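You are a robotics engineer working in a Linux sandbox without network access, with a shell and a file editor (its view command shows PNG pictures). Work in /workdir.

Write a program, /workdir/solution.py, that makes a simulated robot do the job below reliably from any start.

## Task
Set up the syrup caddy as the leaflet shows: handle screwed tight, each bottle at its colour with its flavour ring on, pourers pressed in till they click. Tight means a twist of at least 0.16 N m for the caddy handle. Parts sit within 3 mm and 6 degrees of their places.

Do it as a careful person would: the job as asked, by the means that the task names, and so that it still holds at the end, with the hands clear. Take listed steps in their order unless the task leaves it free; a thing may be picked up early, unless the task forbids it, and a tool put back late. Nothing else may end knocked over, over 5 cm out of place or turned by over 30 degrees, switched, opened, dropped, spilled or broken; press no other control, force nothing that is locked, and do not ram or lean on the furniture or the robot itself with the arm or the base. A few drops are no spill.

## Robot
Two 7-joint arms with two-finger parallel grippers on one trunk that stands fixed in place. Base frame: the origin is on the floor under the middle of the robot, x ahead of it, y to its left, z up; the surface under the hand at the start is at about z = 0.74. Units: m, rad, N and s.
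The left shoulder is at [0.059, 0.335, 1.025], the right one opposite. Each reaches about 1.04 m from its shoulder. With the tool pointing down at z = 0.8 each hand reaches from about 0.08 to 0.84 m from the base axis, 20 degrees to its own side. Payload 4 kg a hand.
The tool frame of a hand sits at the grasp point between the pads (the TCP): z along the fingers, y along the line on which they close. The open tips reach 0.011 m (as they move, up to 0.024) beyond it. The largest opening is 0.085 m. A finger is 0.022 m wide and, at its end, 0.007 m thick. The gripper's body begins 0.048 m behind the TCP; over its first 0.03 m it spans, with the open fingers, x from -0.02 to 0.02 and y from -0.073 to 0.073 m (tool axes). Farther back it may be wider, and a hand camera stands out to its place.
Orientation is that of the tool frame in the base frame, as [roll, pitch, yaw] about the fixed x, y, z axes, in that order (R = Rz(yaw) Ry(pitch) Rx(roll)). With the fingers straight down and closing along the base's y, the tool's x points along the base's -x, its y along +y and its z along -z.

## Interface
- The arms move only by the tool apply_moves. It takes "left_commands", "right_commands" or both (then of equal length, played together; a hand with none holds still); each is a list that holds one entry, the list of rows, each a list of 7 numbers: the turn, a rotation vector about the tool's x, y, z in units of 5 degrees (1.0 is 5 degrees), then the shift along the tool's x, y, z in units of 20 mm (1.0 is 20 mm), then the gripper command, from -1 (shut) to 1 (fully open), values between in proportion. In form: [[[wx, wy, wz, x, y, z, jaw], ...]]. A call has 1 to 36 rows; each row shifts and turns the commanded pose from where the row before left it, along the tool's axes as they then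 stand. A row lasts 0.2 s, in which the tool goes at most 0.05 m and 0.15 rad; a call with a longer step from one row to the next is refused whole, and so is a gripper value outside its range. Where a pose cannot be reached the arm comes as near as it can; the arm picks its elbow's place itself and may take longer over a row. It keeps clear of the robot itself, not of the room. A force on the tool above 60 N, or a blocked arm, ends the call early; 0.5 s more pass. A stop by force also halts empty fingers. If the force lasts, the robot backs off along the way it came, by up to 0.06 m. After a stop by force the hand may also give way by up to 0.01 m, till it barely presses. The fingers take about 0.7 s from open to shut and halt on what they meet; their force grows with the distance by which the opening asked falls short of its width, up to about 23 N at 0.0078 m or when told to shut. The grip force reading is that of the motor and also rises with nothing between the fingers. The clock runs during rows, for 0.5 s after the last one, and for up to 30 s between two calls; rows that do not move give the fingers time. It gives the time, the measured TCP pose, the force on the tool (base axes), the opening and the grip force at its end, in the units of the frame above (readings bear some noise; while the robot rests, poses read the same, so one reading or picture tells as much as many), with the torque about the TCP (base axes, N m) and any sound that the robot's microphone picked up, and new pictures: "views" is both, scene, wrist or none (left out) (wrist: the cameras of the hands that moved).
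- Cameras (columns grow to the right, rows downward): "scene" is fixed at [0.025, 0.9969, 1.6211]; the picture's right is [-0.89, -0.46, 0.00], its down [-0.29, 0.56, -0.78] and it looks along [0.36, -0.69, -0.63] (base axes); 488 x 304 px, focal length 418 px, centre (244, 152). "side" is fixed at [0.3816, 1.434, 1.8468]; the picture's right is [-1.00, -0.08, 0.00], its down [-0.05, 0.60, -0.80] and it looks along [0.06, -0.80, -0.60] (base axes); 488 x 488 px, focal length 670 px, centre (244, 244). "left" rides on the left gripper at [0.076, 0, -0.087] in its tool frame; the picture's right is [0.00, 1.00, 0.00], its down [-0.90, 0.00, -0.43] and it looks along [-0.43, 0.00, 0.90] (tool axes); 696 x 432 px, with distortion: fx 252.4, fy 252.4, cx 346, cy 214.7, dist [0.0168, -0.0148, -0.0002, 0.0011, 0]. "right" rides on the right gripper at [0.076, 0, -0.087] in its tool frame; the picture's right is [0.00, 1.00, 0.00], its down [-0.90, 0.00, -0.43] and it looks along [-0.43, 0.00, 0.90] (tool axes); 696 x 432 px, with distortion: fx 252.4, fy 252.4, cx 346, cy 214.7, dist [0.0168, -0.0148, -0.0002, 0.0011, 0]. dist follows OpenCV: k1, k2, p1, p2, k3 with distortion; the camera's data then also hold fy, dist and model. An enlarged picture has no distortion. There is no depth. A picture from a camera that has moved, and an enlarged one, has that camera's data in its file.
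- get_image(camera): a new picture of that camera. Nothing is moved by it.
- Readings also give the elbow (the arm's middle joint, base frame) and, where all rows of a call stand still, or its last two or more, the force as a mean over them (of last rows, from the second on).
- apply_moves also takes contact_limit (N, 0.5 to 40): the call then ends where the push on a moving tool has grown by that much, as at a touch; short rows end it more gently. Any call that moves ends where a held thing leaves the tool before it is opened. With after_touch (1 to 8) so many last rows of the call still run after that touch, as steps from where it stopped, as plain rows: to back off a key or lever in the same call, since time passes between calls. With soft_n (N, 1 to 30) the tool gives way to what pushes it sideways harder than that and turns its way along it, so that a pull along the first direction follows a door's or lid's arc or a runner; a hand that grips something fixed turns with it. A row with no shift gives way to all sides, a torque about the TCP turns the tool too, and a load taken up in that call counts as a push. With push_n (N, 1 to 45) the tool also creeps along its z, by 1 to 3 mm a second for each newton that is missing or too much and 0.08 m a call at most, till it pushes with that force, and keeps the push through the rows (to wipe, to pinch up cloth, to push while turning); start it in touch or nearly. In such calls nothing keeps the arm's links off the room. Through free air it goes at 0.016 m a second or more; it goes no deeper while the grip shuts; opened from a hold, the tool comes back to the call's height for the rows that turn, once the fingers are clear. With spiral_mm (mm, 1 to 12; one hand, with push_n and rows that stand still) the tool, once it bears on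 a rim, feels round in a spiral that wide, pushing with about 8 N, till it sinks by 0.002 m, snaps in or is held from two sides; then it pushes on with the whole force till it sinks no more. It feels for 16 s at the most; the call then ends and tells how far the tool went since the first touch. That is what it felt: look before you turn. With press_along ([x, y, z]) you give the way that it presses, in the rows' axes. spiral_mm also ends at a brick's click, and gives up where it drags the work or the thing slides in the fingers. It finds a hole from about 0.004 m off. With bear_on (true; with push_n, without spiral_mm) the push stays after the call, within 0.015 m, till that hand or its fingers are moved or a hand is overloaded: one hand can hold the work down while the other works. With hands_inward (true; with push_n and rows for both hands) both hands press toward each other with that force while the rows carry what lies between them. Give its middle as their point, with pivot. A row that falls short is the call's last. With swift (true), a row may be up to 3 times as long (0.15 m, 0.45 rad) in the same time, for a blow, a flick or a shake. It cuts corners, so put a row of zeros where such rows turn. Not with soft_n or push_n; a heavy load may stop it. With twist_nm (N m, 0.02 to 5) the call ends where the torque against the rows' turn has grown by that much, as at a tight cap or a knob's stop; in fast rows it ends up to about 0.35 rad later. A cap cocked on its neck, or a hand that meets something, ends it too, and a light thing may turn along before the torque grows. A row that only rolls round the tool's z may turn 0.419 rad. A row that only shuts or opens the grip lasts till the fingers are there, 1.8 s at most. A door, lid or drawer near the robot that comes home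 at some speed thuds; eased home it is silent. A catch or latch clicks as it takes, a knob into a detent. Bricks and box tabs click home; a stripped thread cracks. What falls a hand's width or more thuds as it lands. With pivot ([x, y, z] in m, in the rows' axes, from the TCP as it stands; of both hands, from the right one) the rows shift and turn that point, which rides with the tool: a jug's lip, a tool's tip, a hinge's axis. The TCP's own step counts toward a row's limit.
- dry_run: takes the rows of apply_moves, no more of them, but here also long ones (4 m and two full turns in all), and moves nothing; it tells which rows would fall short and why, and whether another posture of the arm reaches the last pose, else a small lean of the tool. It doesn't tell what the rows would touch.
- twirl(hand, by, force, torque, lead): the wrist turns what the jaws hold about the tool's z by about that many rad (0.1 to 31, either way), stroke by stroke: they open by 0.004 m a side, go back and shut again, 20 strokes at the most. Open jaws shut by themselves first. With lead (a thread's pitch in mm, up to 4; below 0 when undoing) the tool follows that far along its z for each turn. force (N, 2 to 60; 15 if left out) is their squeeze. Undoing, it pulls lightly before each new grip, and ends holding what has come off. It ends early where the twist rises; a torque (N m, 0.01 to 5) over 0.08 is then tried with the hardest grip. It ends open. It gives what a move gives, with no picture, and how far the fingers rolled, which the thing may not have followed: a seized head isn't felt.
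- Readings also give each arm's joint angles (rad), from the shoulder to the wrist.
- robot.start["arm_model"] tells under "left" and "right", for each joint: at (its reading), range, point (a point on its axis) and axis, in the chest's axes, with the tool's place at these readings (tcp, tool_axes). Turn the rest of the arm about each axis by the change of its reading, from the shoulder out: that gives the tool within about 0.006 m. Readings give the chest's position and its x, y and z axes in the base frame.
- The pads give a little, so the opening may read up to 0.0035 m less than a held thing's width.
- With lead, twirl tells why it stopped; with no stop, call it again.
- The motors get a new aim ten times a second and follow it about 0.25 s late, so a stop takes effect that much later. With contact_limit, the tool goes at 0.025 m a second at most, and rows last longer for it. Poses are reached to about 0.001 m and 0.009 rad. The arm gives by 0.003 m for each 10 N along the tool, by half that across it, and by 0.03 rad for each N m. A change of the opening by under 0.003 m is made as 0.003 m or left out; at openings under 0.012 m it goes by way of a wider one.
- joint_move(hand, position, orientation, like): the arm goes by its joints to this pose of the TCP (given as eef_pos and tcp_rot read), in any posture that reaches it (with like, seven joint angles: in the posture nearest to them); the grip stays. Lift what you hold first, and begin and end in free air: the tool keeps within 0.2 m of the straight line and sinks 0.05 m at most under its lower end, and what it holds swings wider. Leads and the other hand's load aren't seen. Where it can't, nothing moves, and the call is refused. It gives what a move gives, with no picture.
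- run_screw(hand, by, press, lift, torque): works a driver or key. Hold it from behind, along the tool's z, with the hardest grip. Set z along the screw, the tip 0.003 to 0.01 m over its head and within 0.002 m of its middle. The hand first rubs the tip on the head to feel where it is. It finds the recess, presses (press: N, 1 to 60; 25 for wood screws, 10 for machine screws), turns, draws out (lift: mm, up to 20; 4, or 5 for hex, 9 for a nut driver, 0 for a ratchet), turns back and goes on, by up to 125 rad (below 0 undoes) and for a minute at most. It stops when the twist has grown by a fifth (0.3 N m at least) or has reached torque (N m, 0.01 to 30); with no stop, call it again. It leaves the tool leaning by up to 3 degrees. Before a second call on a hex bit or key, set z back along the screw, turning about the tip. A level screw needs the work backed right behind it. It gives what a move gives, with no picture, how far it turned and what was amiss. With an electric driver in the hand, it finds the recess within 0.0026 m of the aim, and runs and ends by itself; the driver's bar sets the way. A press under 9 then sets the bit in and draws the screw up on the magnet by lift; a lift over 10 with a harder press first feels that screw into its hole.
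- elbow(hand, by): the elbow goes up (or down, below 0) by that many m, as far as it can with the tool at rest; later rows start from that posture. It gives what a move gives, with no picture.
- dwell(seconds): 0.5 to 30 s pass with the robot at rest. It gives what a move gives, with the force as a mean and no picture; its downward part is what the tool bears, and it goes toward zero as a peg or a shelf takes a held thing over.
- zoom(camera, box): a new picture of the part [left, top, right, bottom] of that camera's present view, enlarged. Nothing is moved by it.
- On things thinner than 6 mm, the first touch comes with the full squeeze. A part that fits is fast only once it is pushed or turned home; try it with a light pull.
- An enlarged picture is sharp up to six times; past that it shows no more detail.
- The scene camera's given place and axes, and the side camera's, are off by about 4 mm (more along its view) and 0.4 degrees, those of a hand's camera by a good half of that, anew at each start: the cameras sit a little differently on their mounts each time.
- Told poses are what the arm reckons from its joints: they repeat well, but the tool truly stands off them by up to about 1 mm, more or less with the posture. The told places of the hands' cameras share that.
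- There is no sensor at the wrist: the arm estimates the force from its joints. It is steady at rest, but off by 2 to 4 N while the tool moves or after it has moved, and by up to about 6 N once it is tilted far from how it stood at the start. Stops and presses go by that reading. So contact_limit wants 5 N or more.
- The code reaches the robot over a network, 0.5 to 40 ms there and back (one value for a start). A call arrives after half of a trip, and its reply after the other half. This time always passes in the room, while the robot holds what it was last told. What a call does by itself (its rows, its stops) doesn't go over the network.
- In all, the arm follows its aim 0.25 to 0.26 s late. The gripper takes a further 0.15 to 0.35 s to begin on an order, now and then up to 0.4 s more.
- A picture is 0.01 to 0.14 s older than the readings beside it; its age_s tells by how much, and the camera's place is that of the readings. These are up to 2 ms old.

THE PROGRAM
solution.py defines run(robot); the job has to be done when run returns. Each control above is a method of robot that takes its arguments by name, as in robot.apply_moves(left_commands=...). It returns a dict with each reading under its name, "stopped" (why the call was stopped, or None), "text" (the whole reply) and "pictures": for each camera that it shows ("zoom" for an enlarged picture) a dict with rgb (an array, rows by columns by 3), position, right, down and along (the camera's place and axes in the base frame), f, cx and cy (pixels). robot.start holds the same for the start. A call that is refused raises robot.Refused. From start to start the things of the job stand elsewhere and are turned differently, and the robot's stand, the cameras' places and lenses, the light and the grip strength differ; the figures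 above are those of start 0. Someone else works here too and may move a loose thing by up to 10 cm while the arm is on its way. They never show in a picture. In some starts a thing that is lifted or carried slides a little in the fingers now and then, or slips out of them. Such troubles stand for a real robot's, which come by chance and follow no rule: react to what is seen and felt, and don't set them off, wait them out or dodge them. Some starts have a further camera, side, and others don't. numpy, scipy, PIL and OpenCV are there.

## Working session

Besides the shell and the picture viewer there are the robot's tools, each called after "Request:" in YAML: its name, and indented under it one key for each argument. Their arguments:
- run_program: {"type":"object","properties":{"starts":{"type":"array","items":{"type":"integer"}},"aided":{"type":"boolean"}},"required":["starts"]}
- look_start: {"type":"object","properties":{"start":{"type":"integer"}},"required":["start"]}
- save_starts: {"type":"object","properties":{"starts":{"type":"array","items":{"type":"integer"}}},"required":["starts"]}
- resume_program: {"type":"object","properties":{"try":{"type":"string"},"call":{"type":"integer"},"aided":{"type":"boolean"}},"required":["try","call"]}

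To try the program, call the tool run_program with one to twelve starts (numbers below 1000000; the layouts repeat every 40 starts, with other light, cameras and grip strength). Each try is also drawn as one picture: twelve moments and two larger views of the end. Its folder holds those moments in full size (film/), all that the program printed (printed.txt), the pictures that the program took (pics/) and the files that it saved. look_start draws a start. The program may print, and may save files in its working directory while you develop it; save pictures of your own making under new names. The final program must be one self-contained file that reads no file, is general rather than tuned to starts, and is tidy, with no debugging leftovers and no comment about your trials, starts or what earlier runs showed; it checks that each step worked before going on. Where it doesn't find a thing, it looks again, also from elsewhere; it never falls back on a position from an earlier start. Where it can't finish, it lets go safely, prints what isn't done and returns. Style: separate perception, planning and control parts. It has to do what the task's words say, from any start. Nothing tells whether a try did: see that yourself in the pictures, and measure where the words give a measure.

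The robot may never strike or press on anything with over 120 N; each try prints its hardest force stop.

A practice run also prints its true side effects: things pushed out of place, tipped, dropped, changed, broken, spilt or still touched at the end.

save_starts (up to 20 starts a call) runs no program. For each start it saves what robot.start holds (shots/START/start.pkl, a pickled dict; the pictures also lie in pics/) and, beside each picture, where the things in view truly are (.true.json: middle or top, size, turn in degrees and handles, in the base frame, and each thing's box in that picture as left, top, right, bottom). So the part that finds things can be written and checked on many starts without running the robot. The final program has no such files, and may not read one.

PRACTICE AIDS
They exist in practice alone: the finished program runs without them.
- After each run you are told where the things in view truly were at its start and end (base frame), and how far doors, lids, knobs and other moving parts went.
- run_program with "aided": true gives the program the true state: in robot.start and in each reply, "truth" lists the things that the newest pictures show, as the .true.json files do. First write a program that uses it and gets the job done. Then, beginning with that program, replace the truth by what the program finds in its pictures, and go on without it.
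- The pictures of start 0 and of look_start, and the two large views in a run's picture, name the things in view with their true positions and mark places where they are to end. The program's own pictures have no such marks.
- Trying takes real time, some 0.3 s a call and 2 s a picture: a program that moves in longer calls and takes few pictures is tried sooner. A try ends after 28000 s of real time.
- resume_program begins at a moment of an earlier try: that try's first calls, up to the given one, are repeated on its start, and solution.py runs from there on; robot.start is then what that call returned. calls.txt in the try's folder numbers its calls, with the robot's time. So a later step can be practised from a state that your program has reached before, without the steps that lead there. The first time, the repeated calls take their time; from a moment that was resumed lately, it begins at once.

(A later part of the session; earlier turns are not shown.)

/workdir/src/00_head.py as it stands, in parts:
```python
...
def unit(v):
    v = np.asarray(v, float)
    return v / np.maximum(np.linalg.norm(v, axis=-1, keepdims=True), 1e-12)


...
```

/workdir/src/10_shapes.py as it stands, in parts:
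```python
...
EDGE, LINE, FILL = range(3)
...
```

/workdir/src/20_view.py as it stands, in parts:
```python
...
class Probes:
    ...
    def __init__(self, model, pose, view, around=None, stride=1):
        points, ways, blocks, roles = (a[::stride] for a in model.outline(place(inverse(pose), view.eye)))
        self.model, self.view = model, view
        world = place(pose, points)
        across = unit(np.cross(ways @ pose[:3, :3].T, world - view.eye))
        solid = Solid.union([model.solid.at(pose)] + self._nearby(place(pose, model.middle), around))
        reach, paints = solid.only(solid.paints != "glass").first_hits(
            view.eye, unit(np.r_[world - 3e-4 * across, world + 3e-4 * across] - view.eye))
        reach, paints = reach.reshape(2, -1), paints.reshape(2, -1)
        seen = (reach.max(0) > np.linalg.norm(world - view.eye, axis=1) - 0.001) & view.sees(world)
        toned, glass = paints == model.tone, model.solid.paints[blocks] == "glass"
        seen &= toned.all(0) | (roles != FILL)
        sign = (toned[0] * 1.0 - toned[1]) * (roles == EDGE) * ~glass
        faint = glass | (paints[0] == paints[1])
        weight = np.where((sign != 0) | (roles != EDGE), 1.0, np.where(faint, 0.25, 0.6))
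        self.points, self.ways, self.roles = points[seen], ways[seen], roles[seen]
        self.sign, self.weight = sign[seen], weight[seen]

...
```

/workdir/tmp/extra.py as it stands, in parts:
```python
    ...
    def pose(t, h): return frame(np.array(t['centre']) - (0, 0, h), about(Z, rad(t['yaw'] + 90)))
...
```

View /workdir/tmp/m.png

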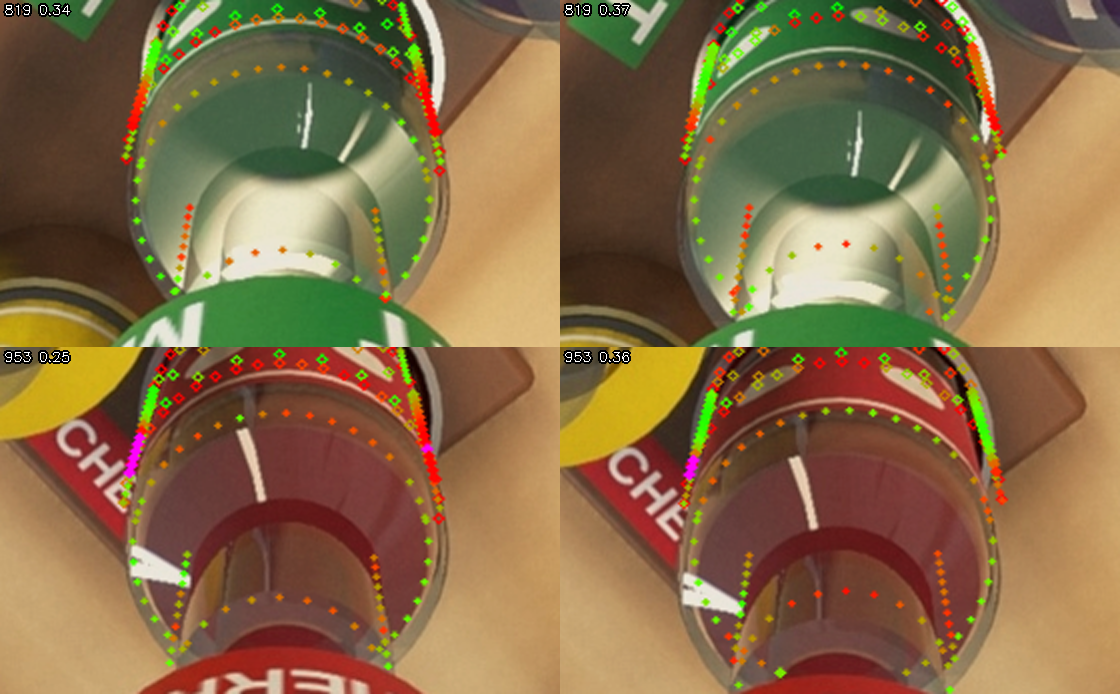

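```bash
cd /workdir; export OMP_NUM_THREADS=1 OPENBLAS_NUM_THREADS=1; cat tmp/t5.py | head -40; python3 - <<'EOF'
p='src/20_view.py'; s=open(p).read()
s=s.replace('''        across = unit(np.cross(ways @ pose[:3, :3].T, world - view.eye))
''','''        across = np.cross(ways @ pose[:3, :3].T, unit(world - view.eye))
        length, across = np.where(roles == FILL, 1.0, np.linalg.norm(across, axis=1)), unit(across)
''')
s=s.replace("weight = np.where((sign != 0) | (roles != EDGE), 1.0, np.where(faint, 0.25, 0.6))","weight = length * np.where((sign != 0) | (roles != EDGE), 1.0, np.where(faint, 0.25, 0.6))")
open(p,'w').write(s)
EOF
python3 tmp/t13.py 013_start19 | head -20 | cut -c1-120
```

```text
exec(open('/workdir/dev/pv.py').read())
FIX=pickle.load(open('tmp/fix.pkl','rb')); OUT={}
def job(s):
    R=recs(s); mk=setup(R); TT=tru(R); txt=[]
    V=[mk(r) for r in R if r['name'] in('survey','start')]
    fix=Solid.union([m.solid.at(p) for m,p in zip((CADDY,BOTTLE_BOARD,POURER_BOARD,LEAFLET),FIX[s])]+[box((0,1.3),(-1,1),(0.6,TABLE_Z),'room')])
    t=time.time(); c=FIX[s][0][:3,3]
    def pts(hs):
        P=lattice((0.32,0.6),0.005,hs)+(c[0]+0.02,c[1],TABLE_Z)
        return P[fix.only(np.isin(fix.paints,('white','label'))).distances(P).min(0)>0.012]
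    res=[]
    for name,m,hs,n in [('caddy handle',HANDLE,(0.154,),1)]+[(f+' flavour ring',RINGS[f],(0.01,0.022),1) for f in FLAVOURS]+[(f+' syrup bottle',BOTTLES[f],(0.022,0.04,0.06),1) for f in FLAVOURS]+[('pourer',POURER_BODY,(0.013,0.024,0.035),4)]:
        P=pts(hs)
        for nm,q in res:
            if nm[:4]==name[:4]: P=P[np.linalg.norm(P[:,:2]-q[:2,3],axis=1)>0.04]
        F=find_parts(m,V,P,fix,n)
        tt=[x for x in TT if x['name']==name]; H={'b':0.058,'f':0.0075,'p':0.036,'h':0.08}['b' if 'bottle' in name else 'f' if 'ring' in name else 'p' if n==4 else 'h']
        o=name[:3]+name.split()[-1][0].upper()
        for th in F[:n]:
            ctr=place(th.pose,[0,0,H]); x=min(tt,key=lambda x:np.linalg.norm(ctr-x['centre'])); e=np.linalg.norm(ctr-x['centre'])*1e3; dt=np.degrees(tilt_of(th.pose))-x['tilt']
            o+=' %.2f'%th.match+('' if e<(5 if n==1 else 9) and abs(dt)<8 else '(!e%.0f t%.0f/%d)'%(e,dt,x['tilt'])); res.append((name,th.pose)); fix=Solid.union([fix,th.solid])
        o+='/%.2f'%F[n].match if len(F)>n else ''
        if '!' in o or 'R' not in o: txt.append(o)
    return '%d %.0fs '%(s,time.time()-t)+' | '.join(txt),res
from multiprocessing import Pool
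cv2.setNumThreads(1)
with Pool(2) as p:
    for s,(o,res) in zip(STARTS,p.map(job,STARTS)): print(o); OUT[s]=res
pickle.dump(OUT,open('tmp/parts.pkl','wb'))
19 682_ min held None | 0.45 [-0.8  3.5] 0.45 [-0.8  3.5] 
19 712_ lem held None | 0.44 [-1.  3.] 0.44 [-1.  3.] 
19 742_ gra held None | 0.36 [1.8 1. ] 0.36 [1.8 1. ] 
19 775_ che held None | 0.40 [0.4 2.7] 0.40 [0.4 2.7] 
19 819_ min held [-0.1  0.3] | 0.33 [1. 0.] 0.35 [-1.4  4.3] caddy 0.72 [-0.1  0. ]
19 821_ min held [0.9 0.1] | 0.35 [ 1.1 -0.1] 0.35 [ 1.1 -0.1] caddy 0.70 [ 0.1 -0. ]
19 849_ min held [-1.   2.1] | 0.31 [ 2.2 -2.8] 0.31 [ 1.4 -1.8] caddy 0.00 [ 2. -2.]
19 853_ min held [-0.2  2.5] | 0.33 [-0.7  2.2] 0.33 [ 1.6 -1.1] caddy 0.00 [ 2. -2.]
19 886_ lem held [0.3 1. ] | 0.32 [-1.8 -2.5] 0.32 [-1.8 -2.5] caddy 0.70 [1.  0.9]
19 888_ lem held [0.7 0.6] | 0.33 [-1.8 -2.7] 0.33 [-2.  -2.5] caddy 0.70 [1. 1.]
19 917_ gra held [0.6 0.7] | 0.29 [-1.2 -2.1] 0.31 [-1.9 -3.4] caddy 0.00 [ 2. -2.]
19 922_ gra held [0.2 1. ] | 0.29 [-0.9 -2. ] 0.33 [-1.5 -3.2] caddy 0.00 [ 2. -2.]
19 953_ che held [1.7 2.1] | 0.27 [3.8 3.1] 0.29 [ 1.2 -0.2] caddy 0.00 [ 2. -2.]
19 955_ che held [1.5 0.8] | 0.31 [ 1.3 -0.2] 0.31 [ 1.3 -0.2] caddy 0.00 [ 2. -2.]
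19 986_ che held [1.  1.6] | 0.35 [-0.9 -2.1] 0.35 [-1.5 -3.1] caddy 0.76 [1.4 1.3]
19 988_ che held [0.4 1.2] | 0.36 [1.1 1.8] 0.38 [-1.4 -1.8] caddy 0.76 [1.1 1.4]
19 1022 min held [2.2 0.6] | 0.38 [ 1.1 -0.4] 0.38 [ 1.  -0.4] caddy 0.42 [ 0.5 -0.6]
19 1032 min held [1.8 0.4] | 0.38 [ 0.8 -0.1] 0.38 [ 0.8 -0.1] caddy 0.41 [-0.2 -0.3]
19 1042 min held [1.6 0.6] | 0.39 [ 0.8 -0.4] 0.38 [ 0.8 -0.4] caddy 0.43 [ 0.3 -0.6]
19 1044 min held [1.7 0.3] | 0.40 [ 1.1 -0. ] 0.40 [ 1.1 -0.1] caddy 0.42 [-0.4  0.2]
```

```bash
cd /workdir; ls; wc -l src/*.py dev/*.py; cat src/00_head.py src/10_shapes.py src/11_things.py
```

```text
__pycache__
dev
pics
runs
shots
solution.py
src
start0
tmp
    89 src/00_head.py
   173 src/10_shapes.py
   117 src/11_things.py
   222 src/20_view.py
   187 src/21_find.py
    84 src/22_scene.py
    82 src/30_arm.py
   169 src/31_space.py
   219 src/32_plan.py
   189 src/40_hand.py
   136 src/41_scout.py
   306 src/50_job.py
    17 dev/aid.py
    37 dev/exp1.py
    30 dev/exp2.py
    27 dev/exp3.py
    69 dev/lib0.py
    63 dev/lib1.py
    38 dev/pv.py
    85 dev/trace.py
  2339 total
"""Set up the syrup caddy: handle, bottles, flavour rings, pourers."""
import contextlib
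import functools
import itertools
from dataclasses import dataclass

import cv2
import numpy as np
from scipy.sparse.csgraph import dijkstra
from scipy.spatial.transform import Rotation


# ======================================================================================
# Geometry
# ======================================================================================

X, Y, Z = np.eye(3)
DOWN = np.diag([-1.0, 1.0, -1.0])
TABLE_Z = 0.74
rad = np.radians


def unit(v):
    v = np.asarray(v, float)
    return v / np.maximum(np.linalg.norm(v, axis=-1, keepdims=True), 1e-12)


def turn(vector):
    """Rotation matrices for rotation vectors of any leading shape."""
    vector = np.asarray(vector, float)
    return Rotation.from_rotvec(vector.reshape(-1, 3)).as_matrix().reshape(vector.shape + (3,))


def turn_vector(matrix):
    return Rotation.from_matrix(matrix.reshape(-1, 3, 3)).as_rotvec().reshape(matrix.shape[:-1])


def about(axis, angle):
    return turn(np.asarray(angle, float)[..., None] * axis)


def frame(position=(0.0, 0.0, 0.0), axes=np.eye(3)):
    """Homogeneous transforms from positions and rotation matrices."""
    position = np.asarray(position, float)
    out = np.zeros(np.broadcast_shapes(position.shape[:-1], axes.shape[:-2]) + (4, 4))
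    out[..., :3, :3], out[..., :3, 3], out[..., 3, 3] = axes, position, 1.0
    return out


def inverse(pose):
    axes = np.swapaxes(pose[..., :3, :3], -1, -2)
    return frame(-(axes @ pose[..., :3, 3:])[..., 0], axes)


def place(pose, points):
    """Points given in a frame, in that frame's parent."""
    points = np.asarray(points, float)
    if points.ndim == 1:
        return pose[..., :3, :3] @ points + pose[..., :3, 3]
    return points @ np.swapaxes(pose[..., :3, :3], -1, -2) + pose[..., None, :3, 3]


def shifted(pose, offset):
    return frame(pose[..., :3, 3] + offset, pose[..., :3, :3])


def swing_to(start, end):
    """The shortest rotation that takes one direction to another."""
    axis = np.cross(start, end)
    return turn(unit(axis) * np.arctan2(np.linalg.norm(axis), np.dot(start, end)))


def wrapped(angle):
    return (angle + np.pi) % (2 * np.pi) - np.pi


def tilt_of(pose):
    return np.arccos(np.clip(pose[..., 2, 2], -1.0, 1.0))


def heading_of(vector):
    return np.arctan2(vector[..., 1], vector[..., 0])


def gap(a, b):
    """Distance and angle between two poses."""
    angle = np.linalg.norm(turn_vector(a[:3, :3].T @ b[:3, :3]))
    return np.linalg.norm(a[:3, 3] - b[:3, 3]), angle



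class Solid:
    """A union of boxes and of (hollow) cones, each with a paint.

    A size is (half x, half y, half z, unused) for a box and (bottom radius, top radius,
    half height, bore radius) for a cone.  A style says which outlines a block shows: "full",
    "sides" (no rims), "top" (sides and upper rim), "line" (one bright thin circle) or "none".
    """

    def __init__(self, frames, sizes, cones, paints, styles):
        self.frames, self.sizes = np.asarray(frames, float), np.asarray(sizes, float)
        self.cones, self.paints, self.styles = np.asarray(cones), np.asarray(paints), np.asarray(styles)
        self.fields = self.frames, self.sizes, self.cones, self.paints, self.styles
        self.centres = self.frames[:, :3, 3]
        self.bounds = np.linalg.norm(self.sizes[:, :3], axis=1)

    @staticmethod
    def union(solids):
        return Solid(*(np.concatenate(column) for column in zip(*(s.fields for s in solids))))

    def at(self, pose):
        return Solid(pose @ self.frames, *self.fields[1:])

    def only(self, chosen):
        return Solid(*(column[chosen] for column in self.fields))

    def _local(self, points):
        return (points - self.centres[:, None]) @ self.frames[:, :3, :3]

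    def _distances(self, x, y, z):
        a, b, half, bore = self.sizes.T[:, :, None]
        cones, radius = self.cones[:, None], np.sqrt(x * x + y * y)
        wall = (a + b) / 2 + (b - a) / 2 * np.clip(z / half, -1, 1)
        u = np.where(cones, radius - wall, np.abs(x) - a)
        v = np.where(cones, bore - radius, np.abs(y) - b)
        w = np.abs(z) - half
        outside = np.sqrt(np.maximum(u, 0) ** 2 + np.maximum(v, 0) ** 2 + np.maximum(w, 0) ** 2)
        return outside + np.minimum(np.maximum(np.maximum(u, v), w), 0)

    def distances(self, points):
        """Signed distances, blocks by points."""
        return self._distances(*np.moveaxis(self._local(points), -1, 0))

    def least_gaps(self, balls, cap):
        """For sets of balls (sets, balls, x y z radius): how near each set comes, up to a cap."""
        half = np.where(self.cones[:, None], self.sizes[:, :2].max(1, keepdims=True), self.sizes[:, :2])
        extents = (np.abs(self.frames[:, :3, :3]) @ np.c_[half, self.sizes[:, 2]][..., None])[..., 0]
        low, high = (self.centres - extents).min(0), (self.centres + extents).max(0)
        near = True
        for axis in range(3):
            near = near & (np.abs(balls[..., axis] - (low + high)[axis] / 2) - balls[..., 3]
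                           < (high - low)[axis] / 2 + cap)
        gaps = np.full(balls.shape[:2], cap)
        if near.any():
            gaps[near] = self.distances(balls[near][:, :3]).min(0) - balls[near][:, 3]
        return np.minimum(gaps.min(1), cap)

    def first_hits(self, eye, rays):
        """For unit rays from an eye: how far they get, and the paint that they meet."""
        if not len(self.sizes):
            return np.full(len(rays), np.inf), np.full(len(rays), "")
        ox, oy, oz = np.moveaxis(self._local(eye[None]), -1, 0)
        dx, dy, dz = np.moveaxis(rays @ self.frames[:, :3, :3] + 1e-12, -1, 0)
        a, b, half, bore = self.sizes.T[:, :, None]
        slope, reach = (b - a) / (2 * half), []
        for radius, growth, origin, step, size in (((a + b) / 2 + slope * oz, slope * dz, ox, dx, a),
                                                   (bore, 0.0, oy, dy, b)):
            p = dx * dx + dy * dy - growth * growth + 1e-15
            q = ox * dx + oy * dy - radius * growth
            root = np.sqrt(np.maximum(q * q - p * (ox * ox + oy * oy - radius * radius), 0))
            reach += [np.where(self.cones[:, None], (s * root - q) / p, (s * size - origin) / step)
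                      for s in (-1, 1)]
        reach = np.array(reach + [(s * half - oz) / dz for s in (-1, 1)])
        met = (self._distances(ox + reach * dx, oy + reach * dy, oz + reach * dz) < 1e-6) & (reach > 0)
        reach = np.where(met, reach, np.inf).min(0)
        return reach.min(0), np.where(np.isfinite(reach.min(0)), self.paints[reach.argmin(0)], "")

    def surface(self, spacing):
        """Points on the outer faces."""
        found = []
        for pose, (a, b, half, _), is_cone in zip(self.frames, self.sizes, self.cones):
            if is_cone:
                angles = np.linspace(0, 2 * np.pi, max(6, int(7 * max(a, b) / spacing)), endpoint=False)
                z, angles = (g.ravel() for g in np.meshgrid(spread(half, spacing), angles))
                radius = (a + b) / 2 + (b - a) / 2 * z / half
                points = np.c_[radius * np.cos(angles), radius * np.sin(angles), z]
            else:
                points = np.array(list(itertools.product(*(spread(s, spacing) for s in (a, b, half)))))
                points = points[np.isclose(np.abs(points), (a, b, half)).any(1)]
            found.append(place(pose, points))
        return np.concatenate(found)


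def spread(half, spacing):
    return np.linspace(-half, half, max(2, int(round(2 * half / spacing)) + 1))


def between(half, spacing):
    steps = spread(half, spacing)
    return (steps[1:] + steps[:-1]) / 2


def box(xs, ys, zs, paint, style="full"):
    corners = np.array([xs, ys, zs], float)
    return Solid([frame(corners.mean(1))], [[*np.ptp(corners, axis=1) / 2, 0]], [False], [paint], [style])


def rod(start, end, radii, paint, style="full", bore=-1.0):
    line = np.subtract(end, start)
    pose = frame(np.add(start, end) / 2, swing_to(Z, unit(line)))
    sizes = [*np.broadcast_to(radii, 2), np.linalg.norm(line) / 2, bore]
    return Solid([pose], [sizes], [True], [paint], [style])


def cone(low, high, radii, paint, style="full", bore=-1.0, at=(0.0, 0.0)):
    return rod((*at, low), (*at, high), radii, paint, style, bore)


EDGE, LINE, FILL = range(3)


class Model:
    """The shape of a thing, the paint by which it is told, and samples of its looks."""

    def __init__(self, kind, blocks, tone, spacing, middle=0.0):
        self.kind, self.tone, self.solid = kind, tone, Solid.union(blocks)
        self.middle, self.skin = middle * Z, self.solid.surface(2 * spacing)
        self.hull = self.solid.only(np.isin(self.solid.paints, ("syrup",), invert=True)).surface(0.008)
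        self.radius = np.linalg.norm(self.skin - self.middle, axis=1).max()
        marks, sides = [], []
        for index, (pose, size, is_cone, paint, style) in enumerate(zip(*self.solid.fields)):
            sample = self._cone_marks if is_cone else self._box_marks
            marks += [(*place(pose, point), *pose[:3, :3] @ way, index, role)
                      for point, way, role in sample(size, style, spacing, paint == tone)]
            if is_cone and style in ("full", "top", "sides"):
                sides += [(index, z, side) for side in (-1, 1) for z in between(size[2], spacing)]
        self.marks, self.sides = np.array(marks), np.array(sides).reshape(-1, 3)

    @staticmethod
    def _cone_marks(size, style, spacing, toned):
        a, b, half, bore = size
        rims = {"top": [(b, half)], "full": [(a, -half), (b, half), (bore, -half), (bore, half)]}
        circles = [(*rim, EDGE) for rim in rims.get(style, [])] + [(a, 0.0, LINE)] * (style == "line")
        if toned and style in ("full", "sides"):
            circles += [((a + b) / 2, z, FILL) for z in between(half, 4 * spacing)]
            circles += [((r + max(bore, 0)) / 2, z, FILL) for r, z in ((a, -half), (b, half))]
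        for radius, z, role in circles:
            step = spacing * (2 if role == FILL else 1)
            for angle in np.arange(0.1, 2 * np.pi, step / radius) if radius > 0 else ():
                way = np.array([np.cos(angle), np.sin(angle), 0.0])
                yield radius * way + z * Z, np.cross(Z, way), role

    @staticmethod
    def _box_marks(size, style, spacing, _):
        for axis, u, v in itertools.product(range(3), (-1, 1), (-1, 1)):
            for along in between(size[axis], spacing) if style == "full" and size[axis] > spacing / 4 else ():
                point = np.roll([along, u * size[(axis + 1) % 3], v * size[(axis + 2) % 3]], axis)
                yield point, np.eye(3)[axis], EDGE

    def outline(self, eye):
        """Points, directions, blocks and roles of the samples for an eye, in the model's frame."""
        index, z, side = self.sides[:, 0].astype(int), self.sides[:, 1], self.sides[:, 2]
        poses, (a, b, half, _) = self.solid.frames[index], self.solid.sizes[index].T
        local, slope = place(inverse(poses), eye), (b - a) / (2 * half)
        cosine = ((a + b) / 2 + slope * local[:, 2]) / (np.hypot(local[:, 0], local[:, 1]) + 1e-9)
        angle = heading_of(local) + side * np.arccos(np.clip(cosine, -1, 1))
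        out = np.c_[np.cos(angle), np.sin(angle), 0 * angle]
        points = out * ((a + b) / 2 + slope * z)[:, None] + z[:, None] * Z
        points, ways = ((poses[:, :3, :3] @ v[..., None])[..., 0] for v in (points, out * slope[:, None] + Z))
        silhouettes = np.c_[points + poses[:, :3, 3], ways, index, np.full(len(index), EDGE)]
        rows = np.r_[self.marks, silhouettes[np.abs(cosine) < 1]]
        return rows[:, :3], rows[:, 3:6], rows[:, 6].astype(int), rows[:, 7].astype(int)


# ======================================================================================
# The things of the job (lengths in m; a part's frame is at its foot, z along its axis)
# ======================================================================================

FLAVOURS = ("grape", "mint", "lemon", "cherry")
CUP_PLACES = (0.096, 0.040, -0.040, -0.096)
CUP_FLOOR, CUP_RIM, STUD_TOP = 0.020, 0.044, 0.032
BOTTLE_TOP, RING_SEAT, STEM = 0.116, 0.0825, 0.017
BOARD_TOP = 0.011
HOLDERS = [(0.055, y) for y in (-0.081, -0.027, 0.027, 0.081)]
SPOUT = [(0.0, 0.0, 0.034), (-0.0004, 0.0, 0.052), (-0.0039, 0.0, 0.0625), (-0.009, 0.0, 0.0712)]


def bottle_model(flavour):
    return Model("bottle", [
                  cone(0.0, 0.0785, 0.022, "glass", "sides"),
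                  cone(0.0785, RING_SEAT, (0.022, 0.0135), "glass", "none"),
                  cone(RING_SEAT, BOTTLE_TOP - 0.001, 0.0123, "glass", "sides", bore=0.0085),
                  cone(BOTTLE_TOP - 0.001, BOTTLE_TOP, (0.0123, 0.0115), "glass", "top", bore=0.0085),
                  cone(0.0028, 0.079, 0.0198, "syrup"),
                  cone(0.066, 0.0775, 0.0218, "syrup", "none"),
                  cone(0.0265, 0.0677, 0.0223, flavour, "sides"),
                  cone(0.0282, 0.0292, 0.0224, flavour, "line"),
                  cone(0.0650, 0.0660, 0.0224, flavour, "line")], flavour, 0.003, 0.048)


def ring_model(flavour):
    return Model("ring", [cone(0.0, 0.015, 0.0205, flavour, bore=0.013)], flavour, 0.0025, 0.0075)


def pourer_model(with_tip):
    spout = [rod(SPOUT[0], SPOUT[1], (0.0042, 0.0036), "steel", "sides"),
             rod(SPOUT[1], SPOUT[2], (0.0036, 0.003), "steel", "sides"),
             rod(SPOUT[2], SPOUT[3], (0.003, 0.0025), "steel", "top")]
    return Model("pourer", [
                  cone(0.0, 0.0014, (0.0063, 0.0077), "black"),
                  cone(0.0014, STEM, 0.0077, "black", "sides"),
                  cone(STEM, 0.0272, 0.0148, "black"),
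                  cone(0.0272, 0.029, (0.0148, 0.0122), "black", "sides"),
                  cone(0.029, 0.034, (0.012, 0.0042), "steel")] + spout[:3 if with_tip else 1],
                 "black", 0.002, 0.022)


def caddy_model():
    """Its frame is on the table under the stud; the labels lie toward -x."""
    blocks = [box((-0.05, 0.036), (-0.126, 0.126), (0.0, 0.0185), "wood"),
              cone(0.0185, STUD_TOP, 0.003, "steel")]
    for y in CUP_PLACES:
        blocks += [cone(0.0185, CUP_RIM, 0.0256, "steel", "none", 0.0228, (0.0, y)),
                   cone(CUP_RIM, CUP_RIM + 0.0001, 0.0248, "steel", "line", 0.0245, (0.0, y)),
                   box((-0.045, -0.030), (y - 0.0237, y + 0.0237), (0.0185, 0.0187), "label")]
    return Model("caddy", blocks, "label", 0.005, 0.03)


def board_model(with_holders):
    fittings = [cone(BOARD_TOP, 0.029, 0.0125, "tan", bore=0.0085, at=at) for at in HOLDERS]
    fittings = fittings if with_holders else [cone(BOARD_TOP, 0.025, 0.0025, "steel", "none")]
    return Model("board", [box((-0.1, 0.1), (-0.105, 0.105), (0.0, BOARD_TOP), "wood")] + fittings, "wood", 0.008)


def leaflet_model():
    """Its frame is at the middle of its lower edge; it leans back on a prop."""
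    sheet = box((0.0, 0.002), (-0.21, 0.21), (0.0, 0.297), "white").at(frame(axes=about(Y, rad(27))))
    return Model("leaflet", [sheet, box((0.02, 0.19), (-0.21, 0.21), (0.0, 0.03), "white", "none")], "white", 0.012)


BOTTLES = {flavour: bottle_model(flavour) for flavour in FLAVOURS}
RINGS = {flavour: ring_model(flavour) for flavour in FLAVOURS}
POURER, POURER_BODY = pourer_model(True), pourer_model(False)
HANDLE = Model("handle", [
                *[cone(0.0, 0.0105, 0.011, "steel")] * 3,
                cone(0.0105, 0.015, (0.011, 0.007), "steel", "sides"),
                cone(0.015, 0.126, 0.005, "steel", "sides"),
                cone(0.126, 0.132, (0.011, 0.0155), "brown", "sides"),
                cone(0.132, 0.153, 0.0155, "brown", "sides"),
                cone(0.153, 0.160, (0.0155, 0.011), "brown")], "brown", 0.003, 0.143)
CADDY, LEAFLET = caddy_model(), leaflet_model()
BOTTLE_BOARD, POURER_BOARD = board_model(False), board_model(True)


@dataclass(eq=False)
class Thing:
    """A thing on the table, and how well its model matched the pictures (0 to 1)."""

    model: Model
    pose: np.ndarray
    match: float = 0.0

    @property
    def solid(self):
        return self.model.solid.at(self.pose)

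    @property
    def middle(self):
        return place(self.pose, self.model.middle)


def tip_depth(opening):
    """How far the finger tips reach beyond the TCP."""
    return np.sqrt(0.05715**2 - (opening / 2 - 0.0053) ** 2) - 0.03238


def gripper_blocks(opening):
    """Pads, finger backs, links and palm, in the tool frame."""
    half, tip = opening / 2, tip_depth(opening)
    blocks = [box((-0.02, 0.02), (-0.04, 0.04), (-0.08, -0.05), "hand", "none")]
    for side in (-1, 1):
        blocks += [box((-0.011, 0.011), side * np.array([half, half + 0.007]), (tip - 0.0375, tip), "black"),
                   box((-0.008, 0.008), side * np.array([half + 0.007, half + 0.0135]),
                       (tip - 0.04, tip - 0.005), "black", "none"),
                   box((-0.0195, 0.0195), side * np.array([half, half + 0.032]),
                       (tip - 0.056, tip - 0.038), "black", "none"),
                   box((-0.0195, 0.0195), side * np.array([half, 0.06 + 0.3 * half]),
                       (-0.11, tip - 0.056), "hand", "none")]
    return blocks
```

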